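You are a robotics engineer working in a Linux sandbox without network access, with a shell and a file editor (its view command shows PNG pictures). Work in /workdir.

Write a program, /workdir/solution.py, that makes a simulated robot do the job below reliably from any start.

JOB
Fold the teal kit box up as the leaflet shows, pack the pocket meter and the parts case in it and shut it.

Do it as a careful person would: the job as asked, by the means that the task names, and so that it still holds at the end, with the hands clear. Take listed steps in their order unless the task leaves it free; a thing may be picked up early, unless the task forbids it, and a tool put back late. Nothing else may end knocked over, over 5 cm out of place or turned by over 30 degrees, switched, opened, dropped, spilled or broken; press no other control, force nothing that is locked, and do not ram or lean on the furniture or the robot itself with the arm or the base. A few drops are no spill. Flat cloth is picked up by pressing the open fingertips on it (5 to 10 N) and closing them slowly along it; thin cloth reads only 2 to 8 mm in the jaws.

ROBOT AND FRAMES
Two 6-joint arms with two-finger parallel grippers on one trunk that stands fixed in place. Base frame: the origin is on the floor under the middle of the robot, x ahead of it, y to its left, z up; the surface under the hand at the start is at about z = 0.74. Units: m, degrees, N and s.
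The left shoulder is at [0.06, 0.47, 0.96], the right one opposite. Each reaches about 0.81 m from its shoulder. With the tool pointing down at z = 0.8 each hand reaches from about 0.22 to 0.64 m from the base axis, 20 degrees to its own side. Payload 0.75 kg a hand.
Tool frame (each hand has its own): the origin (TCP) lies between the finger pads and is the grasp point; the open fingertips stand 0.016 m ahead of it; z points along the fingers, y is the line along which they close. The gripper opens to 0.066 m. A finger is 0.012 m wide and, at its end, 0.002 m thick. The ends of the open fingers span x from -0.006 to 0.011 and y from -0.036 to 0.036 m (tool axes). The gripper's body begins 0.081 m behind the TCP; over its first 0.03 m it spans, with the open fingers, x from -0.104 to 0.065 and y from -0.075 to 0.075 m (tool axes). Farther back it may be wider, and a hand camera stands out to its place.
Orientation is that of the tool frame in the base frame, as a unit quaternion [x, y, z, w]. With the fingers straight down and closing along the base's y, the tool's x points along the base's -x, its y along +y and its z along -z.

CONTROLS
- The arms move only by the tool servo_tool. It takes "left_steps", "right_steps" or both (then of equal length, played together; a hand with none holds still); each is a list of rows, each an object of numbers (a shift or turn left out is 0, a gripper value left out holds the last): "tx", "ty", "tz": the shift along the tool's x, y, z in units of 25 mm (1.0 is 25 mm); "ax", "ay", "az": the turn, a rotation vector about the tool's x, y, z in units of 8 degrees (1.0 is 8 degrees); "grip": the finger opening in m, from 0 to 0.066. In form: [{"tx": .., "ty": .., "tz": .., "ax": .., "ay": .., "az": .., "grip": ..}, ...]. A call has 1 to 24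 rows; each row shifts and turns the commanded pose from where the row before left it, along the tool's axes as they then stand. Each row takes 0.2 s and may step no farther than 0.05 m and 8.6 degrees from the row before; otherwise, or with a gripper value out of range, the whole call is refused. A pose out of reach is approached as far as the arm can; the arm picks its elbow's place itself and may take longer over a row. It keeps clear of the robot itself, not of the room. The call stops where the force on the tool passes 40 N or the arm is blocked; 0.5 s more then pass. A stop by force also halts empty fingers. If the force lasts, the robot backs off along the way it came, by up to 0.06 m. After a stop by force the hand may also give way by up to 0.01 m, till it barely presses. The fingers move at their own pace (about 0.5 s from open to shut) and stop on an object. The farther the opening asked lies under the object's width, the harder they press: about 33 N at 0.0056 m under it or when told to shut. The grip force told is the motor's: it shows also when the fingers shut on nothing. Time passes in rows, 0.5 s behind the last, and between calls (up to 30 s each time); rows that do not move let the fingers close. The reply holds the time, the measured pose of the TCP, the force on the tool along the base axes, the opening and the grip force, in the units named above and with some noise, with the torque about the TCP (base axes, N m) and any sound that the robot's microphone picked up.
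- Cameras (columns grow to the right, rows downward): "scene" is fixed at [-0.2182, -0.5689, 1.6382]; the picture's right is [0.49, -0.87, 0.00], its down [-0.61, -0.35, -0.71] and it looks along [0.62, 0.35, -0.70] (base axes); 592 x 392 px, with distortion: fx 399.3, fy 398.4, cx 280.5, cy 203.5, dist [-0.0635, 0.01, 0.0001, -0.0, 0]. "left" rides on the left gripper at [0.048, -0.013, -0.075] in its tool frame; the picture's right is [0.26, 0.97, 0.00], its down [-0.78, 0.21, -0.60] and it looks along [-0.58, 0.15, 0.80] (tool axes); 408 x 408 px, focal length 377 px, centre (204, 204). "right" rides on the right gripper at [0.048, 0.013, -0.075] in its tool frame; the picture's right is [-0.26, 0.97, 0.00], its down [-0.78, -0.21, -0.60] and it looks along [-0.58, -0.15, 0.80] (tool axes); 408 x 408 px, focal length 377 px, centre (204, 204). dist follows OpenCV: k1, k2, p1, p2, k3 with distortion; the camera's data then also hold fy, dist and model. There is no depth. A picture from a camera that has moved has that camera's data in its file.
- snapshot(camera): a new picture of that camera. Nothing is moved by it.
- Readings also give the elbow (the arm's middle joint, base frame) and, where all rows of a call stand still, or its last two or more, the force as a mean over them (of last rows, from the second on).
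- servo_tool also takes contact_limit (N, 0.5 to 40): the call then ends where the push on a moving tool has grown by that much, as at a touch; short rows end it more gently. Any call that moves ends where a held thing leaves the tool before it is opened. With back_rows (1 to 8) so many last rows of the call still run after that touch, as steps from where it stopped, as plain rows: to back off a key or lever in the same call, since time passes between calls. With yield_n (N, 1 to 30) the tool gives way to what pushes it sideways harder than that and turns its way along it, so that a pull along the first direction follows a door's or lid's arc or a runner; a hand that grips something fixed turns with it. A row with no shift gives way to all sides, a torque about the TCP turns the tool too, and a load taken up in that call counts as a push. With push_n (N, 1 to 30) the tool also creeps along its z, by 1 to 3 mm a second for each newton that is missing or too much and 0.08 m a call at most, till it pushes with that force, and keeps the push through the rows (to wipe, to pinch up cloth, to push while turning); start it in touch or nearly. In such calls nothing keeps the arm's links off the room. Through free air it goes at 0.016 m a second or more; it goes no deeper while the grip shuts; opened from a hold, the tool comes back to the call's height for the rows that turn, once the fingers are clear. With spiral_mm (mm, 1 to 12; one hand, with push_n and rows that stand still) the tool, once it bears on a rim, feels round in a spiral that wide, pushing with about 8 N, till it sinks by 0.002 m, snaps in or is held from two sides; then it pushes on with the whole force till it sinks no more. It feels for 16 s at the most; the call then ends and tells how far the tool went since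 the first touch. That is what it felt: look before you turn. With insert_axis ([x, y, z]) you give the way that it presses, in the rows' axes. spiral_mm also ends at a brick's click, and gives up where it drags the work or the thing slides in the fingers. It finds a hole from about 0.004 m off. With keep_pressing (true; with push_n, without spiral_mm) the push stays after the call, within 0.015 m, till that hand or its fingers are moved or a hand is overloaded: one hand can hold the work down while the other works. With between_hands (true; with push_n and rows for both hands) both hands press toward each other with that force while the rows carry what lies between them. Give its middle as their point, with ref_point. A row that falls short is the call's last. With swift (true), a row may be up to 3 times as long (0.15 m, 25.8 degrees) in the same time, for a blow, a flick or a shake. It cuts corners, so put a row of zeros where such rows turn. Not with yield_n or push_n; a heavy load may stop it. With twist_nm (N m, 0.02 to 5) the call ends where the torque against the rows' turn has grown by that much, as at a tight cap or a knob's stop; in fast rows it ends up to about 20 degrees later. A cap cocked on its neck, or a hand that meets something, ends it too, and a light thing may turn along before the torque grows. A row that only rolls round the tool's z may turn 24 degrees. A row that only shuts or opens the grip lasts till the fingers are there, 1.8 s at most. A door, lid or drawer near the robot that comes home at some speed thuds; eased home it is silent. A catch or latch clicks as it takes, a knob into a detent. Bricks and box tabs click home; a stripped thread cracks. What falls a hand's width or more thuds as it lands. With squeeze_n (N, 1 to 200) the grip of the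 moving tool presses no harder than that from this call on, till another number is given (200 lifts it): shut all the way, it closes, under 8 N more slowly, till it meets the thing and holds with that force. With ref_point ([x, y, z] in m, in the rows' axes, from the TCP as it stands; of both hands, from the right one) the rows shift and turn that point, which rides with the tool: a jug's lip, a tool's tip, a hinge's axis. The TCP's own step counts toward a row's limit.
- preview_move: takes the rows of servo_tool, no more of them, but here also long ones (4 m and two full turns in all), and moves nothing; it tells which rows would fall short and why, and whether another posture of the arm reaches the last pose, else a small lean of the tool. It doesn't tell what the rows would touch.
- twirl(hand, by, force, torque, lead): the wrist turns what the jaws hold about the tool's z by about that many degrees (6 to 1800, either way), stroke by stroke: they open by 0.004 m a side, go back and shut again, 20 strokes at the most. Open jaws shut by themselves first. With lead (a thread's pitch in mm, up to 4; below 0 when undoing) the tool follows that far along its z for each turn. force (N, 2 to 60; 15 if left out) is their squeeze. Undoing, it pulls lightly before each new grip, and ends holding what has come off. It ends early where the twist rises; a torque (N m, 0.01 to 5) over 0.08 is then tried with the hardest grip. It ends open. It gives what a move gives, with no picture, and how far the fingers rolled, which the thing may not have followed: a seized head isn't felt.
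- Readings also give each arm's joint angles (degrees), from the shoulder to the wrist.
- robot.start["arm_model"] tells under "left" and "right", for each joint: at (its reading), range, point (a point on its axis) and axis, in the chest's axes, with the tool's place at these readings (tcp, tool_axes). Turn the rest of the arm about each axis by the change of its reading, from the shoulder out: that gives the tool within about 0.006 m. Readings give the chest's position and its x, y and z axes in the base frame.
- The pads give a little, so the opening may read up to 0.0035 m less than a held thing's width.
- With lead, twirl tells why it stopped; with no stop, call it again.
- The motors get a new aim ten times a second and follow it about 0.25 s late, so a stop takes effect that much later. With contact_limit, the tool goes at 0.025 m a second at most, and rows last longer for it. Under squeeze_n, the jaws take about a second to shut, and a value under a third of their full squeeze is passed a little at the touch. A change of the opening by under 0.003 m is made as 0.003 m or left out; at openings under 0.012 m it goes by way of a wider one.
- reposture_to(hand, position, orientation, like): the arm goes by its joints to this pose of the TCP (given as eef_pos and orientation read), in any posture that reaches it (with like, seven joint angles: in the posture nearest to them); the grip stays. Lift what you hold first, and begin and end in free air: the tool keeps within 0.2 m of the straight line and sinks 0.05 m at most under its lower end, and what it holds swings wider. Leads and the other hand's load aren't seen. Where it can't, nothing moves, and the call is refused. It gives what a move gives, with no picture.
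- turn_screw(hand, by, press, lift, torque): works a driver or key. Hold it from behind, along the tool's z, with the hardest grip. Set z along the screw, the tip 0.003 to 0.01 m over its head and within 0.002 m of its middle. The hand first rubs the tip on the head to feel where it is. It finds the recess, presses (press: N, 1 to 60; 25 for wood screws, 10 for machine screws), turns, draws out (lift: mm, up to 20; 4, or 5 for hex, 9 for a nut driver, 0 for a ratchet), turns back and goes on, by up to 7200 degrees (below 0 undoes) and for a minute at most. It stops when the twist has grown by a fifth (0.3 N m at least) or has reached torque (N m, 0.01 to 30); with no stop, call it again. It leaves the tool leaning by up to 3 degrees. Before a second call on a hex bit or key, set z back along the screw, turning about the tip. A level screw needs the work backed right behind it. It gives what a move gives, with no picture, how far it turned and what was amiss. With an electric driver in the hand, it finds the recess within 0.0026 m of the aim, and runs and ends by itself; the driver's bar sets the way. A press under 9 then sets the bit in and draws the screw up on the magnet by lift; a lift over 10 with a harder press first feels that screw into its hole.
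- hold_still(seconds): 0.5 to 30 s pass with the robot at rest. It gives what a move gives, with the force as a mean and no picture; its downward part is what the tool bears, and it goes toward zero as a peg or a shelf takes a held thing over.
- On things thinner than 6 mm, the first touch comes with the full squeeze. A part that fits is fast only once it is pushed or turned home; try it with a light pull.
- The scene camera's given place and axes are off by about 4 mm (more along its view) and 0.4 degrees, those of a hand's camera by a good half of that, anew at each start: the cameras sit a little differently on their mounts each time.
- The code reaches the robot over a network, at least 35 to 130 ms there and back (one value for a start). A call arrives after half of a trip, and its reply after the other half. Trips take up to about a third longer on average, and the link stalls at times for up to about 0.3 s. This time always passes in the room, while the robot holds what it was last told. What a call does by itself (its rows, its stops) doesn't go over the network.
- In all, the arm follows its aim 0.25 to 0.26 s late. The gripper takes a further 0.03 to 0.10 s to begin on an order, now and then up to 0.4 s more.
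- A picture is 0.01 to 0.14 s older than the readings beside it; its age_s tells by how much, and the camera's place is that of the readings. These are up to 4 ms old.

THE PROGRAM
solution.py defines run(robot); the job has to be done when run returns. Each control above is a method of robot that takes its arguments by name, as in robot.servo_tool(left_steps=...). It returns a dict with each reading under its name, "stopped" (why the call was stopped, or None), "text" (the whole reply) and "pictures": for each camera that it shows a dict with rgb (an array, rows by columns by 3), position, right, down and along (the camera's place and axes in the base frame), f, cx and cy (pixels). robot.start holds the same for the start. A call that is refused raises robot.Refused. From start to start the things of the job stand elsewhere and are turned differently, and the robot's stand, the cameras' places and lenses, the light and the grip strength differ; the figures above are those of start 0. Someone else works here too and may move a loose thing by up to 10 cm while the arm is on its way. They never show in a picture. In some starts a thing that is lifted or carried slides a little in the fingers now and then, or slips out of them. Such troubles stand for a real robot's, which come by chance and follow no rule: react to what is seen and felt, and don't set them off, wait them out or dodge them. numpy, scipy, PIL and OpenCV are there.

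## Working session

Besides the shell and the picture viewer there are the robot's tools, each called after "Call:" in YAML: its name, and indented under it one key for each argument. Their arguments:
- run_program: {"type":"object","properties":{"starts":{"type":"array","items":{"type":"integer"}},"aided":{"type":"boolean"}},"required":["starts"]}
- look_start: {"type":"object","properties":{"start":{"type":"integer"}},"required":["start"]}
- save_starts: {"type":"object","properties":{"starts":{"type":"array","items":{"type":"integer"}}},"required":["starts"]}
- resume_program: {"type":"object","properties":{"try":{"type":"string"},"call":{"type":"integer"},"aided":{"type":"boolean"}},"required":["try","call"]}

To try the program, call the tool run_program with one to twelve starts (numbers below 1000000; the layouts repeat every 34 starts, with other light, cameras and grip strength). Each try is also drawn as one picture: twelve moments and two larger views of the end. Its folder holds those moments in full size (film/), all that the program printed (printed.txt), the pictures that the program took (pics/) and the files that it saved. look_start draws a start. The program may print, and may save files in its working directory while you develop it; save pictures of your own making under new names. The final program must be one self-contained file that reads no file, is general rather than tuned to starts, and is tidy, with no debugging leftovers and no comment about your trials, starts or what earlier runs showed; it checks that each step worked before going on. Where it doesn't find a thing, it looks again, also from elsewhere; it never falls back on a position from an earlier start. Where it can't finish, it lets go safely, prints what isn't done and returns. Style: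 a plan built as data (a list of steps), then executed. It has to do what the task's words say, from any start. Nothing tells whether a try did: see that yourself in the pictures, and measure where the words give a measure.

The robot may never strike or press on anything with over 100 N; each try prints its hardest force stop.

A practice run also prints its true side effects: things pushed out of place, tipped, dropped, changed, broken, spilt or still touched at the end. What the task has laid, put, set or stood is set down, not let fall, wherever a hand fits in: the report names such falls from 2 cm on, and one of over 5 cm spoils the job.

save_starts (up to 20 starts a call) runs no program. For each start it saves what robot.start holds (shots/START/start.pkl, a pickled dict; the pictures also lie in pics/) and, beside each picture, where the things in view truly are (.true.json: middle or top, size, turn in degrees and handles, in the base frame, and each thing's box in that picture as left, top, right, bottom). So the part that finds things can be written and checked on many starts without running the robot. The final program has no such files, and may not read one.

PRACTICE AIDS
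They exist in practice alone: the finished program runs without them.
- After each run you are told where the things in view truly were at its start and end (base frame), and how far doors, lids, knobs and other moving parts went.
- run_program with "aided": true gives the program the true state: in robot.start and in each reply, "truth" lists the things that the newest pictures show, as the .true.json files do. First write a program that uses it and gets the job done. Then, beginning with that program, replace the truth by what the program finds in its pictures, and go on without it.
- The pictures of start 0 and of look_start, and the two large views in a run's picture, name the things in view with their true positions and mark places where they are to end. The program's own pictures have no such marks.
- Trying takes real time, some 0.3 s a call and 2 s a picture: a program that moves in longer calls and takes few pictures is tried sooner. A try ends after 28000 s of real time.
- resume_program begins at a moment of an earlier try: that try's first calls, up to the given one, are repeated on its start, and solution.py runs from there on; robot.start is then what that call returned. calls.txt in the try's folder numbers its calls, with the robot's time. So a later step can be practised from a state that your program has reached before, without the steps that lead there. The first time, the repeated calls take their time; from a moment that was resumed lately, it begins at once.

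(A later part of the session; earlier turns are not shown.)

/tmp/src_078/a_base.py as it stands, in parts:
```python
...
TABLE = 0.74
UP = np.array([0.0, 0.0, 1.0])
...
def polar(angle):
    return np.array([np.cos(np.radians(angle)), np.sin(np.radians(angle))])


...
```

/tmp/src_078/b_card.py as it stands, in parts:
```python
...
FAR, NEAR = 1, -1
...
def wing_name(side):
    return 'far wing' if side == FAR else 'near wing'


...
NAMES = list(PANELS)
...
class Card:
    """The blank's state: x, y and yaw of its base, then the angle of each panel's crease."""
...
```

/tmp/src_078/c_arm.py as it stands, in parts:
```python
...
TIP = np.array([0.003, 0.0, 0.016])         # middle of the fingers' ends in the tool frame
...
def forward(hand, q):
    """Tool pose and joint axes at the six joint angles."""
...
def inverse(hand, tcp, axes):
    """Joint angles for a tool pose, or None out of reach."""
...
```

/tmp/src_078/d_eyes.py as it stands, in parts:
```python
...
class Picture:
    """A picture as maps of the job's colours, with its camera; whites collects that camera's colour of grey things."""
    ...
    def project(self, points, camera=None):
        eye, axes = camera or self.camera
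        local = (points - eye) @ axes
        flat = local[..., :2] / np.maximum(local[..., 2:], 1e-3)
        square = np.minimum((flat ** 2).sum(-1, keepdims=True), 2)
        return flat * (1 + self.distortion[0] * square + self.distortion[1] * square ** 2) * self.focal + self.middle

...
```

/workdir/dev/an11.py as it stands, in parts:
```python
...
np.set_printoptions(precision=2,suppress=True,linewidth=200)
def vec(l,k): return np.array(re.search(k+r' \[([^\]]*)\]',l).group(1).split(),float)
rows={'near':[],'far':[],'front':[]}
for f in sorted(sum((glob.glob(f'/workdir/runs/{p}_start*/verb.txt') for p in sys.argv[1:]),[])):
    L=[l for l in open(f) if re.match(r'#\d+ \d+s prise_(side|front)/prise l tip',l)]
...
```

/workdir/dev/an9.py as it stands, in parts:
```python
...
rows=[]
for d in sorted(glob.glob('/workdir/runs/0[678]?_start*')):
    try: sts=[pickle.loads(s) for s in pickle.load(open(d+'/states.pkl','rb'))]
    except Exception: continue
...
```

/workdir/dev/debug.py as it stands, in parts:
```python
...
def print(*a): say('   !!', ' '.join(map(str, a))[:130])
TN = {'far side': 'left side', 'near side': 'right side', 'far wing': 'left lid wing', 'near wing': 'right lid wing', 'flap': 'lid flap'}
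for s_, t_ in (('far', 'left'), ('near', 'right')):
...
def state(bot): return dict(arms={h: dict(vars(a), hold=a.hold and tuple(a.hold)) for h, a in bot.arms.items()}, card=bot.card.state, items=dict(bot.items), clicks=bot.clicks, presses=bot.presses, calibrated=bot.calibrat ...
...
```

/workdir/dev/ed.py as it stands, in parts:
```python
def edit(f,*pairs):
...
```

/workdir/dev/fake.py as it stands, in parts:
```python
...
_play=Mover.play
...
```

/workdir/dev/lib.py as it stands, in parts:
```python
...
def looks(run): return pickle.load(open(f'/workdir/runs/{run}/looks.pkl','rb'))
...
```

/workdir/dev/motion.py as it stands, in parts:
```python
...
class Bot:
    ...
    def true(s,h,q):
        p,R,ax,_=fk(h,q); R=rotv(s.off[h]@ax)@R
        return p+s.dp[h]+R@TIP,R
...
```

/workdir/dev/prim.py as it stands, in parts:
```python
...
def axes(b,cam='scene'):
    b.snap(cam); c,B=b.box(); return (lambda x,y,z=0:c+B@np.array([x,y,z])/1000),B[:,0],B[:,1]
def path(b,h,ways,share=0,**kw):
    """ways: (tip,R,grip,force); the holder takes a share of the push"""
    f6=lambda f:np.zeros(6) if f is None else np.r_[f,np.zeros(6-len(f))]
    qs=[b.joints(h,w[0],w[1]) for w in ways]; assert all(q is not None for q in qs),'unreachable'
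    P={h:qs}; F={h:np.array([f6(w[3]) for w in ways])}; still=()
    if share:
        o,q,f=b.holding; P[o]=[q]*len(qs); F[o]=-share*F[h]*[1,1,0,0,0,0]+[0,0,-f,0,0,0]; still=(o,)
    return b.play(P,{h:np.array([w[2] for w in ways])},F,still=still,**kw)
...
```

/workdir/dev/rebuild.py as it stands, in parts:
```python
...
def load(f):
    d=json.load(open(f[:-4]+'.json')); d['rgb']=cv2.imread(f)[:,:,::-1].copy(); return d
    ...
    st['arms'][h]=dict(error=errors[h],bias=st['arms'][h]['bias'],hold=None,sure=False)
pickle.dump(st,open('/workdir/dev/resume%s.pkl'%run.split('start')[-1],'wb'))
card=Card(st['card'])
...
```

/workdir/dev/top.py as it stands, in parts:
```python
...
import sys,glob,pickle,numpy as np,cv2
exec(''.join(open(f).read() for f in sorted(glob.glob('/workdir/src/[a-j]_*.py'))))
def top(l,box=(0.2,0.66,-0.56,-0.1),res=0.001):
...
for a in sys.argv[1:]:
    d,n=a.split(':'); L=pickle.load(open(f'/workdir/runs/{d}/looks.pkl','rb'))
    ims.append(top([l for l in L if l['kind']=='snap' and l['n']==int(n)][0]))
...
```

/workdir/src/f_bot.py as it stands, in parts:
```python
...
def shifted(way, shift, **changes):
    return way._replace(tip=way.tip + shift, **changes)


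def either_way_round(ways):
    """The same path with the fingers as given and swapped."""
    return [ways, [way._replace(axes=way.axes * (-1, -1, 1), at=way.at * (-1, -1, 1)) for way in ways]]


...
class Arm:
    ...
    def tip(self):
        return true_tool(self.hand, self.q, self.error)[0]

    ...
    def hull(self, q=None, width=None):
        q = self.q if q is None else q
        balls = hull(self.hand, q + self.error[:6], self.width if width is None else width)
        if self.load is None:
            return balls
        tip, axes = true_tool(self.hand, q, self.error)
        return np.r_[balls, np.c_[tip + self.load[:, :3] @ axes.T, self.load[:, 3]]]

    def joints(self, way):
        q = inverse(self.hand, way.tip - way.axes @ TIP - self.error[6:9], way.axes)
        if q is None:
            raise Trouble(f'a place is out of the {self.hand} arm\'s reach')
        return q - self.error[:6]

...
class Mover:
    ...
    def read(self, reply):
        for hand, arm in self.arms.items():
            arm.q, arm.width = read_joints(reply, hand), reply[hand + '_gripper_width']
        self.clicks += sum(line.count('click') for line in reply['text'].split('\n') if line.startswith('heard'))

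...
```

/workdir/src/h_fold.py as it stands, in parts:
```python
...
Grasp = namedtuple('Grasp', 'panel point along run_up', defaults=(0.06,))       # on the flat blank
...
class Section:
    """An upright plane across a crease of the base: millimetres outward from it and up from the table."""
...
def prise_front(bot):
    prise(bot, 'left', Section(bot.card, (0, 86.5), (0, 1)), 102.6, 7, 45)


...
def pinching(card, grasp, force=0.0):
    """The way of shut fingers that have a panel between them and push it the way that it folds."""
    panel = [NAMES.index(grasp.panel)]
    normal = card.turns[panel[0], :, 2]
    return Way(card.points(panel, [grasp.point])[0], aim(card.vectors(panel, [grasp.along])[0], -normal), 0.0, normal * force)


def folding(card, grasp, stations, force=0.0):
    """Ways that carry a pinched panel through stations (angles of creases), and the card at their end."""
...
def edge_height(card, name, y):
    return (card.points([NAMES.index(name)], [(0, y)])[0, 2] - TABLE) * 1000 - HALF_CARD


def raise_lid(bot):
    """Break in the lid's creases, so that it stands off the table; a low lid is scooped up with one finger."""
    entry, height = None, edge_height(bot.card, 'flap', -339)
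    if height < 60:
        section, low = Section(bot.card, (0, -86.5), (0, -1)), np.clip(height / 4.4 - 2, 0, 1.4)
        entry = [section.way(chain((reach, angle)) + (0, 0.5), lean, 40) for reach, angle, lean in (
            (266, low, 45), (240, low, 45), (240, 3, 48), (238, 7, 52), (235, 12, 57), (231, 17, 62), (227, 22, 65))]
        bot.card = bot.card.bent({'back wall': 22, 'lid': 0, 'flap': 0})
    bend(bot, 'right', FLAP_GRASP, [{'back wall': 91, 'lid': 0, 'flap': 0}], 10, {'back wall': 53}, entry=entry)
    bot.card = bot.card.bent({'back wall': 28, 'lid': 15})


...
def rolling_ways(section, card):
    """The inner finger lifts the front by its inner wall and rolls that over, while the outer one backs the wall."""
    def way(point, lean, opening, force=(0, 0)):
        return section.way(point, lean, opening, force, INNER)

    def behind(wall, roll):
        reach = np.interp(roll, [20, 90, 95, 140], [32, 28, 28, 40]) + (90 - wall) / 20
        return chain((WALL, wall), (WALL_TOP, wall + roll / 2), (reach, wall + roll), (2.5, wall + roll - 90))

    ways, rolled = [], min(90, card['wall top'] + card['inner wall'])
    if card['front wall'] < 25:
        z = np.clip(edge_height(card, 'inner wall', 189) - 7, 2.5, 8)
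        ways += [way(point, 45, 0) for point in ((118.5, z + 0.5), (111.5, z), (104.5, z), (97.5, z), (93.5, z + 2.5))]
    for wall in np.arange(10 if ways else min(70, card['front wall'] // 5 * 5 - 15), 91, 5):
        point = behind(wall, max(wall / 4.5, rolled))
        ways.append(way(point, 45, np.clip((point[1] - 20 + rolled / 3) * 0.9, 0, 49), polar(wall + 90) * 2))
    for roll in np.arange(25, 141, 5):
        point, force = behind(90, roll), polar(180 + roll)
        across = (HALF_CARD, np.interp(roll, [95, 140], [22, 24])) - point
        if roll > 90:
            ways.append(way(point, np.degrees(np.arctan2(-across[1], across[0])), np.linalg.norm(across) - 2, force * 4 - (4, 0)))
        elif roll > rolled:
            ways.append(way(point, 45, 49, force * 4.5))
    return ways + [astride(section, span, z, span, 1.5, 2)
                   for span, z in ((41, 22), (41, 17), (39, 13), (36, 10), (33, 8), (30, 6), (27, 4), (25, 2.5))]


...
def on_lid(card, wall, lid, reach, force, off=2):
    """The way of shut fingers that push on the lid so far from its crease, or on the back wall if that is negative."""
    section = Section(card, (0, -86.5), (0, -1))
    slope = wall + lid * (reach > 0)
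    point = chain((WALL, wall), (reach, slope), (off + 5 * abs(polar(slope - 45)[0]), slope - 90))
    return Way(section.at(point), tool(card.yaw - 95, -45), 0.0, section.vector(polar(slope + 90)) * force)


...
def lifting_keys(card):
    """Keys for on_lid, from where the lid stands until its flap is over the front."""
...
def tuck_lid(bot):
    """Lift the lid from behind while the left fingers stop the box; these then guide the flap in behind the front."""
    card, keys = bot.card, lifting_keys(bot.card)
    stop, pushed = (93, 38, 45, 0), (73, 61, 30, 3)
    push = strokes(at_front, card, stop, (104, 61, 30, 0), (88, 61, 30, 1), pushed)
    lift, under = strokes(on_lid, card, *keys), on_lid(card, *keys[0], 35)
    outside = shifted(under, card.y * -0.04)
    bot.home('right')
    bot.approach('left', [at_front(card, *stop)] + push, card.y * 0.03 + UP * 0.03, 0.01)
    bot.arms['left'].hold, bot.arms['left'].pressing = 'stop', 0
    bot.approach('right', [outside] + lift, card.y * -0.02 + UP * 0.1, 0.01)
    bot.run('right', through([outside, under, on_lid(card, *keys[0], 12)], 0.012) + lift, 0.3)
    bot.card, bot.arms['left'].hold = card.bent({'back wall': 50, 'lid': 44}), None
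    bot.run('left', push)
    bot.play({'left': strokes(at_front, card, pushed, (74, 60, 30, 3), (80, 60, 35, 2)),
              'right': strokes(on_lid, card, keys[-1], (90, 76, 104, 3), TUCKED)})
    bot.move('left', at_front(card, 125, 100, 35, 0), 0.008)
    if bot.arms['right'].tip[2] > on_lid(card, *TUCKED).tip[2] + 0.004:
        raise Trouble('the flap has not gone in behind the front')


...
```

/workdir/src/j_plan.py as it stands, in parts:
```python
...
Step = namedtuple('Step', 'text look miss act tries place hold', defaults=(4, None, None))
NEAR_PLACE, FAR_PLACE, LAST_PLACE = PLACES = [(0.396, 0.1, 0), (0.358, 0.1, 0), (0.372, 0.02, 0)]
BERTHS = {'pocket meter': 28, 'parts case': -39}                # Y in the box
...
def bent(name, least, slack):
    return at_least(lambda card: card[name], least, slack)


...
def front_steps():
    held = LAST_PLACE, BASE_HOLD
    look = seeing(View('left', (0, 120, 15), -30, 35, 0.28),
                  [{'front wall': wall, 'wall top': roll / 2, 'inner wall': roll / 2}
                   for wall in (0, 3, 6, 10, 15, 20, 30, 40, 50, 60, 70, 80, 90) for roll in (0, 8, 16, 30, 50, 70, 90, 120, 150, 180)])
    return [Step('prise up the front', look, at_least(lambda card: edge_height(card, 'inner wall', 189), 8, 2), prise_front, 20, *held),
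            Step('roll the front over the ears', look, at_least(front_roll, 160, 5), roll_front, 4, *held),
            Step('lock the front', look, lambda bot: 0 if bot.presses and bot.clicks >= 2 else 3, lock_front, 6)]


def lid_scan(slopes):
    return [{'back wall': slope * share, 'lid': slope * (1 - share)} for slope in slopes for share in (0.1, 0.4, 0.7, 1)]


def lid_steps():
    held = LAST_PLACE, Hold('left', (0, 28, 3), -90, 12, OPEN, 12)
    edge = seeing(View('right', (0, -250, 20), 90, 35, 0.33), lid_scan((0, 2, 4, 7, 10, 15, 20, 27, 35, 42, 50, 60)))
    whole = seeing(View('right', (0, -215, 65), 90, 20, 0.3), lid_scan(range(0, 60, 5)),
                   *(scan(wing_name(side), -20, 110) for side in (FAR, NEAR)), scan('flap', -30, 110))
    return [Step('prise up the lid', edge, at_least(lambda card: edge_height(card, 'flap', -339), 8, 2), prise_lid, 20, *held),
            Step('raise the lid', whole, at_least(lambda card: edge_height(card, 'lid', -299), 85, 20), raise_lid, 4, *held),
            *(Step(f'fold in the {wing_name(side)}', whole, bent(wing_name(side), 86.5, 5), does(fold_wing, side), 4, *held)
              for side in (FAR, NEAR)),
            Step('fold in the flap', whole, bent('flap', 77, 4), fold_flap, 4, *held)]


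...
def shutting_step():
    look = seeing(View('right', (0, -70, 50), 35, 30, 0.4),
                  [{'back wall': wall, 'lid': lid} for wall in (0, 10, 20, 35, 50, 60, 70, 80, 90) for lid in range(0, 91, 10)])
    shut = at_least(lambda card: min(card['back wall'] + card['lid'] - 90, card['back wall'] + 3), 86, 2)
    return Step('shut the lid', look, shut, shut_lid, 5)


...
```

View /workdir/view/a.png

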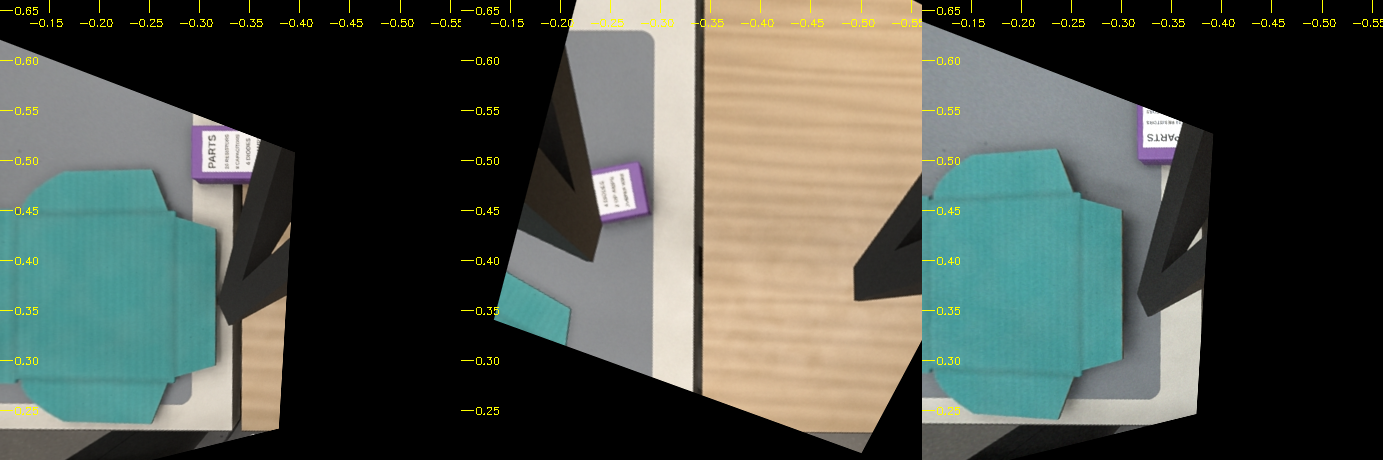

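```bash
cd /workdir; cat > dev/an12.py <<'E'
import glob,pickle,re,sys,numpy as np
exec(''.join(open(f).read() for f in sorted(glob.glob('/workdir/src/[a-j]_*.py'))))
def vec(l,k): return np.array(re.search(k+r' \[([^\]]*)\]',l).group(1).split(),float)
for d in sorted(sum((glob.glob(f'/workdir/runs/{p}_start*') for p in sys.argv[1:]),[])):
    try: L=pickle.load(open(d+'/looks.pkl','rb')); V=open(d+'/verb.txt').read().split('\n'); S=[pickle.loads(s) for s in pickle.load(open(d+'/states.pkl','rb'))]
    except Exception: continue
    if S[0]['index']>0: continue
    o=d.split('/')[-1][:13].ljust(13)
    pul=[s['truth'].get('orange pulley') for s in S if s['truth'].get('orange pulley')]
    o+=' pul %.3f'%(pul[0]['centre'][1] if pul else np.nan)
    a=[s for s in S if s['index']==22 and s['what']=='act']
    if a:
        c=Card(a[0]['card']); t=a[0]['truth']; g=lambda n:t.get(n,{}).get('now',np.nan)
        tc=c.bent({'back wall':g('back wall'),'lid':g('lid'),'flap':g('lid flap')}) if t else c
        h=edge_height(c,'flap',-339); z=2+266*np.sin(np.radians(np.clip(h/4.4-2,0,1.4)))
        P=[l for l in V if 'prise_lid/prise r tip' in l]
        o+=' | y %.3f edge seen %4.1f true %4.1f z %.1f floor %.1f'%(c.state[1],h,edge_height(tc,'flap',-339) if t else np.nan,z,vec(P[-4],'err')[2]-3 if P else np.nan)
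    T=[l for l in L if l['kind']=='track' and l['step']=='shut the lid' and l['hand']=='left']
    a=[s for s in S if s['index']==28 and s['what']=='act']
    if T and a:
        c=Card(T[0]['result']); k=lifting_keys(c); t=a[0]['truth']
        o+=' | seen %4.1f+%4.1f end %4.1f true lidz %4.1f under z %4.1f'%(c['back wall'],c['lid'],edge_height(c,'lid',-299),(t['lid']['centre'][2]-TABLE)*1000 if t else np.nan,(on_lid(c,*k[0],35).tip[2]-TABLE)*1000)
    print(o)
E
python3 dev/an12.py 079 082 083; python3 - <<'E'
import glob,json,collections
c=collections.Counter()
for f in glob.glob('/workdir/shots/*/pics/000_scene.true.json')+glob.glob('/workdir/shots/*/000_scene.true.json'):
    t=json.load(open(f)); t=t if isinstance(t,list) else t.get('things',t)
    for e in t:
        if e['name']=='orange pulley': c[tuple(round(v,3) for v in e['centre'][:2])]+=1
print(sorted(c.items()))
E
```

```text
079_start22   pul 0.525 | y 0.015 edge seen 31.2 true 27.9 z 8.5 floor 0.8 | seen  7.3+10.7 end 57.0 true lidz 33.0 under z 17.5
079_start25   pul 0.575 | y 0.021 edge seen 30.9 true 27.0 z 8.5 floor 0.8 | seen  7.4+ 8.2 end 50.3 true lidz 29.0 under z 10.8
079_start28   pul 0.525 | y 0.018 edge seen 32.2 true 30.5 z 8.5 floor -0.2 | seen 12.3+ 1.2 end 48.4 true lidz 31.0 under z  9.1
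079_start56   pul 0.525 | y 0.019 edge seen 22.6 true 19.0 z 8.5 floor 1.2 | seen  6.6+ 8.0 end 46.8 true lidz 28.0 under z  7.4
079_start90   pul 0.525 | y 0.017 edge seen 38.9 true 36.2 z 8.5 floor 1.5 | seen 11.1+ 3.3 end 50.4 true lidz 31.0 under z 11.0
082_start1    pul 0.475 | y 0.021 edge seen 16.4 true 15.1 z 8.5 floor 0.1 | seen  5.8+11.7 end 54.0 true lidz 31.0 under z 14.5
082_start11   pul 0.525 | y 0.017 edge seen 31.8 true 29.2 z 8.5 floor -0.2 | seen 11.0+ 4.4 end 52.7 true lidz 32.0 under z 13.3
082_start13   pul 0.525 | y 0.024 edge seen 20.6 true 20.5 z 8.5 floor 0.0 | seen  6.1+10.0 end 50.4 true lidz 29.0 under z 10.9
082_start15   pul 0.525 | y 0.017 edge seen 15.0 true 14.7 z 8.5 floor -0.3 | seen  6.1+10.1 end 51.0 true lidz 30.0 under z 11.5
082_start17   pul 0.425 | y 0.020 edge seen 20.1 true 16.1 z 8.5 floor 1.4 | seen  9.0+ 6.3 end 50.7 true lidz 29.0 under z 11.2
082_start22   pul 0.525 | y 0.017 edge seen 15.5 true 12.9 z 8.5 floor 0.5 | seen 11.0+ 3.9 end 51.3 true lidz 31.0 under z 11.8
082_start25   pul 0.575 | y 0.018 edge seen 21.0 true 16.2 z 8.5 floor 0.9 | seen 10.7+ 2.5 end 46.4 true lidz 28.0 under z  7.1
082_start28   pul 0.525 | y 0.020 edge seen 11.6 true 11.2 z 4.9 floor -0.3 | seen 14.2+ 0.8 end 54.4 true lidz 34.0 under z 15.0
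082_start3    pul 0.575 | y 0.018 edge seen 14.2 true 13.3 z 7.7 floor 0.8 | seen 14.8+ 1.4 end 58.0 true lidz 36.0 under z 18.6
082_start5    pul 0.525 | y 0.022 edge seen 18.8 true 15.4 z 8.5 floor 1.0 | seen  7.7+ 8.1 end 50.9 true lidz 29.0 under z 11.4
082_start7    pul 0.525 | y 0.021 edge seen 19.1 true 18.6 z 8.5 floor 0.0 | seen  8.5+ 6.2 end 48.6 true lidz 29.0 under z  9.2
082_start9    pul 0.525 | y 0.020 edge seen 18.4 true 14.7 z 8.5 floor 2.6 | seen  7.3+ 9.2 end 52.5 true lidz 30.0 under z 13.0
083_start1020 pul 0.475 | y 0.018 edge seen 23.2 true 19.3 z 8.5 floor 0.5 | seen  9.5+ 3.8 end 45.7 true lidz 27.0 under z  6.4
083_start1022 pul 0.475 | y 0.023 edge seen  9.6 true 10.1 z 2.8 floor 1.7 | seen  7.8+ 6.4 end 47.0 true lidz 28.0 under z  7.6
083_start1024 pul 0.475 | y 0.026 edge seen 32.8 true 30.5 z 8.5 floor 1.8 | seen 11.4+ 2.3 end 48.3 true lidz 30.0 under z  9.0
083_start1026 pul 0.475 | y 0.025 edge seen 29.2 true 28.5 z 8.5 floor -0.3 | seen  5.1+12.2 end 52.9 true lidz 30.0 under z 13.4
083_start1028 pul 0.525 | y 0.014 edge seen 14.6 true 12.3 z 8.1 floor -0.8 | seen 13.0+ 0.8 end 50.1 true lidz 32.0 under z 10.7
083_start1030 pul 0.625 | y 0.019 edge seen  7.5 true 10.5 z 2.0 floor 1.0
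083_start1032 pul 0.475 | y 0.020 edge seen 21.2 true 20.8 z 8.5 floor -0.9 | seen  9.0+ 6.7 end 52.0 true lidz 30.0 under z 12.5
083_start1034 pul 0.475 | y 0.017 edge seen 19.6 true 15.5 z 8.5 floor 0.7 | seen  7.5+ 9.7 end 54.7 true lidz 31.0 under z 15.2
083_start1036 pul 0.575 | y 0.021 edge seen 15.6 true 15.8 z 8.5 floor 0.0 | seen 11.3+ 3.4 end 51.1 true lidz 31.0 under z 11.7
083_start1038 pul 0.575 | y 0.022 edge seen 34.9 true 31.6 z 8.5 floor 2.0 | seen 10.0+ 2.7 end 44.4 true lidz 27.0 under z  5.1
083_start1039 pul 0.575 | y 0.016 edge seen 21.2 true 16.5 z 8.5 floor -0.7 | seen 12.2+-0.2 end 44.5 true lidz 30.0 under z  5.3
083_start1040 pul 0.475 | y 0.018 edge seen 32.2 true 30.0 z 8.5 floor 0.3 | seen 12.7+ 1.2 end 50.2 true lidz 32.0 under z 10.8
[((0.351, 0.475), 1), ((0.351, 0.525), 1), ((0.401, 0.575), 1)]
```

```bash
cd /workdir; python3 - <<'E'
import sys; sys.path.insert(0,'/workdir/dev')
from ed import edit
edit('h_fold.py',
("""102.6, 7, 45)""","""102.6, 4.5, 45)"""),
("""    entry, height = None, edge_height(bot.card, 'flap', -339)
    if height < 60:
        section, low = Section(bot.card, (0, -86.5), (0, -1)), np.clip(height / 4.4 - 2, 0, 1.4)
""","""    entry = None
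    if edge_height(bot.card, 'flap', -339) < 60:
        section = Section(bot.card, (0, -86.5), (0, -1))
"""),
("(266, low, 45), (240, low, 45),","(264, 1.2, 45), (240, 1.4, 45),"),
("""    outside = shifted(under, card.y * -0.04)
""","""    under = shifted(under, UP * max(0, TABLE + 0.015 - under.tip[2]))          # the fingers would jam on the mat
    outside = shifted(under, card.y * -0.04)
"""))
edit('j_plan.py',("edge_height(card, 'flap', -339), 8, 2)","edge_height(card, 'flap', -339), 16, 4)"),("(0.372, 0.02, 0)]","(0.372, 0.04, 0)]"))
E
cat dev/fake.py; ./mk; python3 dev/fake.py 28 0 5 | tail
```

```text
# kinematic stand-in: checks the planning on the saved starts
import sys,pickle,json,glob,os,numpy as np
os.chdir('/tmp')
exec(''.join(open(f).read() for f in sorted(glob.glob('/workdir/src/[a-j]_*.py'))))
class Fake:
    class Refused(Exception): pass
    def __init__(s,k):
        s.start=pickle.load(open(f'/workdir/shots/{k}/start.pkl','rb')); s.cmd={h:forward(h,read_joints(s.start,h))[:2] for h in HANDS}; s.g={h:0.066 for h in HANDS}; s.t=0; s.n=0
    def reply(s):
        r=dict(text='',stopped=None,t=s.t); s.n+=1
        for h in HANDS:
            if inverse(h,*s.cmd[h]) is None: print('      cmd out of reach',h)
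            p,R=forward(h,bot.arms[h].goal)[:2]
            r[h+'_eef_pos']=p; r[h+'_orientation']=Rotation.from_matrix(R).as_quat(); r[h+'_gripper_width']=max(s.g[h],0.002) if s.g[h]!=0.046 else 0.05
        return r
    def servo_tool(s,**kw):
        for h in HANDS:
            rows=kw.get(h+'_steps',[]); assert len(rows)<=24
            for r in rows:
                p,R=s.cmd[h]; d=np.array([r['tx'],r['ty'],r['tz']])*0.025; a=np.array([r['ax'],r['ay'],r['az']])*8; assert np.linalg.norm(d)<=0.05 and np.linalg.norm(a)<=8.6
                s.cmd[h]=(p+R@d,R@turn(a)); s.g[h]=r['grip']
        s.t+=0.5+0.2*max(len(kw.get(h+'_steps',[])) for h in HANDS); return s.reply()
    def reposture_to(s,hand,position,orientation): s.cmd[hand]=(np.array(position),Rotation.from_quat(orientation).as_matrix()); bot.arms[hand].goal=bot.arms[hand].q; return s.reply()
    def hold_still(s,seconds): s.t+=seconds; return s.reply()
class Pic:
    green=blue=np.zeros((408,408)); clear=np.ones((408,408)); q=None
    def project(s,p): return np.full((len(p),2),100.)
def snap(self,hand=None): p=Pic(); p.q=hand and self.arms[hand].q; p.hand=hand; return p
Worker.snapshot=snap
lies_at=lambda *a:True
def look(self,view,scans=()):
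    if not self.arms[OTHER[view.hand]].hold: self.home(OTHER[view.hand])
    self.card_view(view)
_look=Worker.look; Worker.look=look; _look_for=Worker.look_for
def why(self,h,qs,w):
    arm,other=self.arms[h],self.arms[OTHER[h]].hull(); best=(9,)
    for q in qs:
        b=arm.hull(q,w); best=min(best,*[(round(v*1000),n,tuple(map(int,q))) for n,v in (('other',gap(b,other)-0.008),('stand',gap_to_stand(b)-0.004),('leaflet',gap_to_leaflet(b)+0.01),('joint',np.minimum(q-JOINT_LOW,JOINT_HIGH-q).min()/1000))])
    return best
_choose=Mover.choose
def choose(self,h,options,*a,**k):
    try: return _choose(self,h,options,*a,**k)
    except Trouble:
        for ways in options[:2]:
            try: qs=np.array([self.arms[h].joints(w) for w in ways]); print('      option',why(self,h,qs,0.03),'jump',abs(np.diff(qs,axis=0)).max() if len(qs)>1 else 0)
            except Trouble as e: print('      option',e)
        raise
Mover.choose=choose
_play=Mover.play
def play(self,paths,joints=None,**kw):
    joints=joints or {h:[self.arms[h].joints(w) for w in ws] for h,ws in paths.items()}
    for h,qs in joints.items():
        if len(paths)==1 or not self.arms[h].hold:
            r=self.clearance(h,qs[::3]+qs[-1:],self.arms[h].grip if len(paths)>1 else max(w.grip for w in paths[h]))
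            if r<-0.002 and self.calibrated: print('      %s tight %s %.0f'%(text,h,r*1000),why(self,h,qs,self.arms[h].grip),[f.name for f in __import__('traceback').extract_stack()][-4:-1],paths[h][-1].tip.round(3))
    _play(self,paths,joints,**kw)
Mover.play=play
_route=Mover.route
def route(self,h,g):
    r=_route(self,h,g)
    if r[0]<-0.004: print('      %s route %s %.0f'%(text,h,r[0]*1000))
    return r
Mover.route=route
for k in map(int,sys.argv[2:]):
    print('== start',k); T={}
    for f in glob.glob(f'/workdir/shots/{k}/pics/*.true.json'):
        t=json.load(open(f)); T.update({x['name']:x for x in t['things']})
    robot=Fake(k); bot=Worker(robot); b=T['teal kit box']; bot.card=bot.card.placed((*b['centre'][:2],(b['yaw']+360)%360-180))
    for n,d in (('pocket meter',(0.4,0.45,0)),('parts case',(0.45,-0.4,0))): bot.items[n]=np.array((*T[n]['centre'][:2],T[n]['yaw']) if n in T else d)
    def look_for(self,name):
        place=self.items[name][:2]; hand='left' if place[1]>0 else 'right'; self.home(OTHER[hand]); reach=place-shoulder(hand)[:2]
        self.view(hand,np.r_[place,TABLE],np.degrees(np.arctan2(reach[1],reach[0])),np.interp(np.linalg.norm(reach),[0.35,0.6],[5,25]),0.3)
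    Worker.look_for=look_for
    for i,step in enumerate(PLAN[:int(sys.argv[1])+1]):
        text=f'{i} {step.text}'
        try:
            if i==0:
                for h in HANDS: bot.home(h)
                qs={h:[] for h in HANDS}
                for v in CALIBRATION_VIEWS:
                    bot.home(OTHER[v.hand])
                    try: qs[v.hand].append(bot.card_view(v,qs[v.hand]).q)
                    except Trouble as e: print('      view',v,e)
                bot.calibrated=True; continue
            def see():
                for c in step.look.__closure__:
                    if c.cell_contents is _look: c.cell_contents=look
                    if getattr(c.cell_contents,'__name__','')=='look_for': c.cell_contents=look_for
                step.look(bot)
            see()
            if not pinned(bot,step.hold): pin(bot,step.hold); see()
            if step.miss(bot)>1:
                was=dict(bot.items); step.act(bot)
                if 'way' in text: print('   ',text,*[np.round(d[step.text[8:-15]],2) for d in (was,bot.items)],step.miss(bot))
            if 'roll' in text: bot.clicks=0
        except Trouble as e: print('   TROUBLE',text,e)
    print('   time',round(robot.t),'calls',robot.n)
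1932 solution.py
    3 put the pocket meter out of the way [ 0.44  0.3  27.  ] [0.52 0.38 0.  ] 0
      23 fold in the far wing tight right -2 (-2, 'joint', (11, 42, 71, 48, 85, 170)) ['bend', 'approach', 'fly'] [ 0.499 -0.213  0.879]
      24 fold in the near wing tight right -9 (-10, 'joint', (50, -3, 144, 83, 7, 10)) ['fold_wing', 'bend', 'run'] [ 0.318 -0.175  0.858]
   time 973 calls 300
== start 5
    3 put the pocket meter out of the way [ 0.46  0.33 92.  ] [0.52 0.38 0.  ] 0
    7 put the parts case out of the way [ 0.43 -0.35 90.  ] [ 0.5  -0.36  0.  ] 0
      23 fold in the far wing tight right -2 (-2, 'joint', (11, 42, 71, 48, 85, 170)) ['bend', 'approach', 'fly'] [ 0.499 -0.213  0.879]
      24 fold in the near wing tight right -9 (-10, 'joint', (50, -3, 144, 83, 7, 10)) ['fold_wing', 'bend', 'run'] [ 0.318 -0.175  0.858]
   time 972 calls 311
```

```bash
cd /workdir; grep -E '^#(329|330|331|332|333) |>> #331' runs/083_start1024/verb.txt | cut -c1-260; grep -l 'out of reach' runs/0[678]*/out.txt | while read f; do echo $f $(grep -B30 'out of reach' $f | grep -E '^[0-9]+ #' | tail -1 | cut -c1-40) $(grep 'out of reach' $f | head -1| cut -c60-170); done | tail -20; python3 - <<'E'
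import pickle
s=pickle.load(open('/workdir/shots/0/start.pkl','rb'))
for j in s['arm_model']['right']['joints'] if isinstance(s['arm_model']['right'],dict) and 'joints' in s['arm_model']['right'] else []: print(j['range'],end=' ')
E
```

```text
#329 957s view/fly r tip [-0.8 -273.6 254.6] err [1.6 -0.8 -0.2] F [12 3 -2] w65.7 q [10 1 117 55 69 52] | [0.369 0.028 1.   ] fw=89 wt=89 iw=90 bw=33 lid=-3 fl=-3 fs=89 ffe=90 fbe=89 ns=89 nfe=90 nbe=89
   >> #331 right hand out of reach, approached as far as the arm can: row 21 (row 21: the arm would meet the robot's body; short by 0.012 m and 3.0 degrees)
#331 964s approach/fly r tip [-124.2 -263.6 119.3] err [3.1 9.8 6.6] F [3 3 1] w49.8 q [26 5 167 129 55 -88] | [0.369 0.027 1.   ] fw=89 wt=89 iw=90 bw=33 fl=-3 fs=89 ffe=90 fbe=89 ns=89 nfe=90 nbe=89
#333 966s approach/move r tip [-111.1 -234.2 93.6] err [0.9 2.7 2.3] F [-5 -6 6] w49.8 q [36 15 162 143 57 -96] | [0.369 0.027 1.   ] fw=89 wt=89 iw=90 lid=-3 fl=-3 fs=89 ffe=90 fbe=89 ns=89 nfe=90 nbe=89
runs/060_start10/out.txt 24 #324 965s fold in the near wing e arm can: row 21 (row 21: the arm would meet the robot's body; short by 0.008 m and 2.0 degrees)
runs/076_start78/out.txt 17 #229 704s fold in the near back ear e arm can: row 1 (row 1: joint 6 at its end (1 is at the shoulder); short by 0.004 m and 3.0 degrees)
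runs/081_start11/out.txt 8 #120 286s trials near arm can: row 3 (row 3: the arm would meet the robot's body; short by 0.009 m and 0.0 degrees)
runs/081_start15/out.txt 8 #114 284s trials near arm can: row 1 (row 1: the arm would meet the robot's body; short by 0.007 m and 1.0 degrees)
runs/081_start28/out.txt 8 #114 263s trials near arm can: row 3 (row 3: the arm would meet the robot's body; short by 0.003 m and 1.0 degrees)
runs/081_start34/out.txt 8 #89 231s trials near arm can: row 2 (row 2: the arm would meet the robot's body; short by 0.003 m and 0.0 degrees)
runs/081_start35/out.txt 8 #138 321s trials near arm can: row 2 (row 2: the arm would meet the robot's body; short by 0.008 m and 0.0 degrees)
runs/081_start40/out.txt 8 #138 281s trials near arm can: row 2 (row 2: the arm would meet the robot's body; short by 0.012 m and 0.0 degrees)
runs/081_start79/out.txt 8 #117 275s trials near arm can: row 2 (row 2: the arm would meet the robot's body; short by 0.004 m and 0.0 degrees)
runs/081_start81/out.txt 8 #82 206s trials near arm can: row 3 (row 3: the arm would meet the robot's body; short by 0.011 m and 0.0 degrees)
runs/083_start1024/out.txt 24 #330 957s fold in the near wing e arm can: row 21 (row 21: the arm would meet the robot's body; short by 0.012 m and 3.0 degrees)
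```

```bash
cd /workdir; cat > dev/an13.py <<'E'
import glob,pickle,numpy as np
np.set_printoptions(precision=0,suppress=True,linewidth=200)
exec(''.join(open(f).read() for f in sorted(glob.glob('/workdir/src/[a-j]_*.py'))))
def path(x,y,yaw,side,bw,lid,ang=20,top=161):
    c=Card(np.r_[x,y,yaw,np.zeros(len(NAMES))]).bent({'back wall':bw,'lid':lid}); name=wing_name(side)
    g=Grasp(name,(side*112,-261.7),polar(90+side*ang),0.045); w,_=folding(c,g,[{name:top}]); w=[pinching(c,g)]+w; out=[]
    for ways in either_way_round(w):
        q=np.array([inverse('right',v.tip-v.axes@TIP,v.axes) for v in ways]); out.append(q)
    return min(out,key=lambda q:abs(q[:,5]).max()+1000*(abs(np.diff(q,axis=0)).max()>100))
if __name__=='__main__':
  for side in (NEAR,FAR):
    for y in (0.02,0.04):
      for bw,lid in ((28,3),(31,10),(33,16)):
        q=path(0.372,y,0,side,bw,lid)
        print(side,y,bw,lid,'q3max %.0f q5min %.0f q6 %.0f..%.0f q4 %.0f..%.0f maxstep %.0f'%(q[:,2].max(),q[:,4].min(),q[0,5],q[-1,5],q[0,3],q[-1,3],abs(np.diff(q,axis=0)).max()))
  print(path(0.372,0.026,0,NEAR,31,8))
E
python3 dev/an13.py
```

```text
-1 0.02 28 3 q3max 162 q5min 26 q6 -100..121 q4 143..63 maxstep 16
-1 0.02 31 10 q3max 158 q5min 12 q6 -90..140 q4 144..54 maxstep 27
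-1 0.02 33 16 q3max 152 q5min 5 q6 -79..155 q4 138..45 maxstep 56
-1 0.04 28 3 q3max 160 q5min 24 q6 -99..123 q4 149..65 maxstep 17
-1 0.04 31 10 q3max 156 q5min 10 q6 -92..142 q4 150..55 maxstep 32
-1 0.04 33 16 q3max 149 q5min 3 q6 -85..158 q4 147..46 maxstep 77
1 0.02 28 3 q3max 129 q5min 35 q6 153..-47 q4 59..105 maxstep 14
1 0.02 31 10 q3max 125 q5min 26 q6 165..-24 q4 51..86 maxstep 16
1 0.02 33 16 q3max 121 q5min 21 q6 -4..-171 q4 44..55 maxstep 17
1 0.04 28 3 q3max 128 q5min 33 q6 154..-46 q4 60..107 maxstep 14
1 0.04 31 10 q3max 123 q5min 24 q6 167..-22 q4 52..86 maxstep 17
1 0.04 33 16 q3max 118 q5min 20 q6 -2..-166 q4 45..52 maxstep 17
[[ 41.   2. 159. 146.  37. -92.]
 [ 42.  -0. 157. 146.  31. -83.]
 [ 44.  -2. 156. 143.  26. -73.]
 [ 44.  -3. 154. 138.  21. -60.]
 [ 45.  -4. 152. 128.  17. -44.]
 [ 45.  -5. 150. 113.  14. -22.]
 [ 45.  -5. 148.  94.  14.   3.]
 [ 44.  -5. 145.  76.  15.  26.]
 [ 44.  -4. 143.  64.  17.  45.]
 [ 43.  -4. 141.  55.  20.  58.]
 [ 42.  -3. 139.  50.  24.  69.]
 [ 40.  -1. 136.  47.  27.  77.]
 [ 39.  -0. 134.  46.  31.  84.]
 [ 38.   1. 132.  45.  34.  90.]
 [ 36.   3. 130.  45.  38.  96.]
 [ 35.   4. 128.  45.  41. 101.]
 [ 33.   6. 127.  46.  44. 105.]
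 [ 32.   8. 125.  46.  47. 110.]
 [ 30.   9. 124.  47.  49. 114.]
 [ 29.  11. 123.  49.  52. 118.]
 [ 28.  13. 122.  50.  54. 122.]
 [ 26.  14. 121.  51.  56. 126.]
 [ 25.  16. 120.  53.  58. 130.]
 [ 23.  17. 120.  55.  60. 133.]
 [ 22.  19. 120.  56.  62. 137.]]
```

```bash
cd /workdir; for f in runs/0[678]*/out.txt; do awk -v f=$f '/^[0-9]+ #/{s=$1} /passed its limit|blocked/ && /^   >>/{print f, s}' $f; done | sort | uniq -c | sed 's#runs/##; s#/out.txt##' | tr '\n' ';'; echo; python3 - <<'E'
import glob,pickle,numpy as np
exec(''.join(open(f).read() for f in sorted(glob.glob('/workdir/src/[a-j]_*.py'))))
R=[]
for d in sorted(glob.glob('/workdir/runs/0[678]?_start*')):
    try: S=[pickle.loads(s) for s in pickle.load(open(d+'/states.pkl','rb'))]
    except Exception: continue
    a=[s for s in S if s['index']==19 and s['what']=='act']
    if a and S[0]['index']==0 and a[0]['truth']:
        c=Card(a[0]['card']); t=a[0]['truth']; tc=c.bent({n:t[n]['now'] for n in ('front wall','wall top','inner wall') if n in t})
        R.append((round(edge_height(c,'inner wall',189),1),round(edge_height(tc,'inner wall',189),1),len(a)))
R.sort(); print(len(R),[tuple(map(float,r)) for r in R[:22]]); R=np.array(R); print(np.percentile(R[:,0],[10,25,50,75,90]),(R[:,0]-R[:,1]).mean(),(R[:,0]-R[:,1]).std())
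E
```

```text
      4 060_start10 25;      4 060_start11 20;      4 060_start12 20;      2 060_start8 20;      4 068_start36 28;      1 068_start37 28;      1 068_start38 28;      3 068_start40 28;      2 068_start41 28;      1 068_start45 28;      1 068_start46 28;      1 068_start51 28;      2 071_start36 28;      5 080_start22 28;      1 081_start35 10;      1 081_start40 10;      1 081_start79 10;      4 083_start1030 22;      5 083_start1038 28;
81 [(8.5, 8.6, 1.0), (10.7, 11.0, 1.0), (11.5, 12.0, 1.0), (12.5, 13.6, 1.0), (15.6, 17.5, 1.0), (16.1, 16.9, 1.0), (16.4, 17.0, 1.0), (16.5, 16.5, 1.0), (16.9, 16.8, 1.0), (16.9, 17.4, 1.0), (17.2, 17.5, 1.0), (17.2, 17.5, 1.0), (17.3, 17.5, 1.0), (17.3, 17.5, 1.0), (17.3, 18.1, 1.0), (17.4, 17.7, 1.0), (17.4, 17.9, 1.0), (17.4, 18.2, 1.0), (17.5, 17.7, 1.0), (17.5, 17.9, 1.0), (17.6, 17.7, 1.0), (17.8, 17.9, 1.0)]
[16.9 17.6 18.7 19.9 22.3] -0.30123456790123465 0.4135046918271722
```

```bash
cd /workdir; python3 - <<'E'
import sys; sys.path.insert(0,'/workdir/dev')
from ed import edit
edit('h_fold.py',("- 7, 2.5, 8)","- 7, 4, 8)"))
edit('j_plan.py',("'inner wall', 189), 8, 2)","'inner wall', 189), 14, 4)"))
s=open('/workdir/dev/fake.py').read()
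s=s.replace("    _play(self,paths,joints,**kw)\n","""    if os.environ.get('LOW'):
        for h,qs in joints.items():
            if self.arms[h].hold: continue
            ws=[w.grip for w in paths[h]]; tipz=[];bodyz=[]
            for q,w in zip(qs,ws):
                tcp,ax=forward(h,q)[:2]; tipz.append(min((tcp+ax@(x,s*(w/2+0.002),0.016))[2] for x in (-0.006,0.011) for s in (-1,1))); b=hull(h,q,w)[4:]; b=b[np.linalg.norm(b[:,:3]-tcp,axis=1)>0.07]; bodyz.append((b[:,2]-b[:,3]).min())
            t,b=(min(tipz)-TABLE)*1000,(min(bodyz)-TABLE)*1000; k=int(np.argmin(tipz))
            if t<9 or b<20: print('  %-28s %-22s tip %.1f lean %.0f body %.0f'%(text[:28],'/'.join([f.name for f in __import__('traceback').extract_stack() if f.name not in ('run','play','<lambda>','<module>')][-2:]),t,np.degrees(np.arccos(-forward(h,qs[k]).axes[2,2])),b))
    _play(self,paths,joints,**kw)
""")
open('/workdir/dev/fake.py','w').write(s)
E
LOW=1 python3 dev/fake.py 28 0 | grep -v -E 'press_on|drag|pin/|release/rise|/prise' | uniq
```

```text
== start 0
  3 put the pocket meter out o carry/move             tip 5.5 lean 0 body 69
  3 put the pocket meter out o park/carry             tip 5.5 lean 0 body 69
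  3 put the pocket meter out o carry/move             tip 5.0 lean 0 body 68
  3 put the pocket meter out o park/carry             tip 5.5 lean 0 body 69
    3 put the pocket meter out of the way [ 0.44  0.3  27.  ] [0.52 0.38 0.  ] 0
  8 prise up the near side     approach/move          tip 4.7 lean 9 body 65
  9 raise the near side        approach/move          tip 2.8 lean 7 body 64
  9 raise the near side        raise_side             tip 2.8 lean 7 body 64
  11 prise up the far side     approach/move          tip 4.7 lean 9 body 65
  12 raise the far side        approach/move          tip 2.8 lean 7 body 64
  12 raise the far side        raise_side             tip 2.8 lean 7 body 64
  18 prise up the front        approach/move          tip 4.7 lean 9 body 65
  19 roll the front over the e approach/move          tip 3.1 lean 45 body 24
  19 roll the front over the e roll_front             tip 2.5 lean 0 body 24
  19 roll the front over the e roll_front/seat_front  tip 2.0 lean 0 body 80
  19 roll the front over the e roll_front/seat_front  tip 3.0 lean 0 body 81
  19 roll the front over the e roll_front/seat_front  tip 6.0 lean 0 body 84
  19 roll the front over the e roll_front/seat_front  tip 2.0 lean 0 body 80
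  19 roll the front over the e roll_front/seat_front  tip 3.0 lean 0 body 81
  19 roll the front over the e roll_front/seat_front  tip 6.0 lean 0 body 84
  19 roll the front over the e roll_front/seat_front  tip 2.0 lean 0 body 80
  19 roll the front over the e roll_front/seat_front  tip 3.0 lean 0 body 81
  19 roll the front over the e roll_front/seat_front  tip 6.0 lean 0 body 84
  21 prise up the lid          approach/move          tip 4.7 lean 9 body 65
  22 raise the lid             approach/move          tip 6.1 lean 45 body 40
  22 raise the lid             raise_lid/bend         tip 6.1 lean 45 body 40
      23 fold in the far wing tight right -2 (-2, 'joint', (11, 42, 71, 48, 85, 170)) ['bend', 'approach', 'fly'] [ 0.499 -0.213  0.879]
      24 fold in the near wing tight right -9 (-10, 'joint', (50, -3, 144, 83, 7, 10)) ['fold_wing', 'bend', 'run'] [ 0.318 -0.175  0.858]
  26 pack the pocket meter     carry/move             tip 5.5 lean 0 body 69
  26 pack the pocket meter     pack/carry             tip 5.5 lean 0 body 69
  26 pack the pocket meter     carry/move             tip 8.0 lean 0 body 71
  26 pack the pocket meter     pack/carry             tip 8.5 lean 0 body 72
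  27 pack the parts case       carry/move             tip 3.4 lean 15 body 62
  27 pack the parts case       pack/carry             tip 3.4 lean 15 body 62
  27 pack the parts case       carry/move             tip 5.9 lean 15 body 64
  27 pack the parts case       pack/carry             tip 6.4 lean 15 body 65
   time 973 calls 300
```

```bash
cd /workdir; cat > dev/top2.py <<'E'
# bench outline in the scene picture of each layout, as a top view
import sys,glob,pickle,numpy as np,cv2
exec(''.join(open(f).read() for f in sorted(glob.glob('/workdir/src/[a-j]_*.py'))))
box=(0.15,0.45,-0.6,0.3); res=0.003; ims={}
for d in sorted(glob.glob('/workdir/runs/0[678]?_start*')):
    k=int(d.split('start')[-1])%34
    try: L=pickle.load(open(d+'/looks.pkl','rb'))
    except Exception: continue
    l=[l for l in L if l['kind']=='snap' and l['hand'] is None]
    if not l: continue
    l=l[0]; pic=Picture(l['data'],[])
    X,Y=np.meshgrid(np.arange(box[1],box[0],-res),np.arange(box[3],box[2],-res),indexing='ij')
    uv=pic.project(np.c_[X.ravel(),Y.ravel(),np.full(X.size,TABLE)]).reshape(*X.shape,2).astype(np.float32)
    im=cv2.remap(np.ascontiguousarray(l['data']['rgb'][:,:,::-1]),uv[...,0],uv[...,1],cv2.INTER_LINEAR)
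    r=int((box[1]-0.254)/res); im[r,::4]=(0,0,255); c=int((box[3]+0.306)/res); im[::4,c]=(0,0,255)
    cv2.putText(im,str(k),(2,12),0,0.45,(0,255,255)); ims[k]=im
ks=sorted(ims); h,w=ims[ks[0]].shape[:2]; o=np.zeros((h*7,w*5,3),np.uint8)
for i,k in enumerate(ks): o[i//5*h:i//5*h+h,i%5*w:i%5*w+w]=ims[k]
cv2.imwrite('/workdir/view/a.png',o); print(ks)
E
python3 dev/top2.py
```

```text
[0, 1, 2, 3, 4, 5, 6, 7, 8, 9, 10, 11, 12, 13, 14, 15, 16, 17, 18, 19, 20, 22, 25, 28]
```

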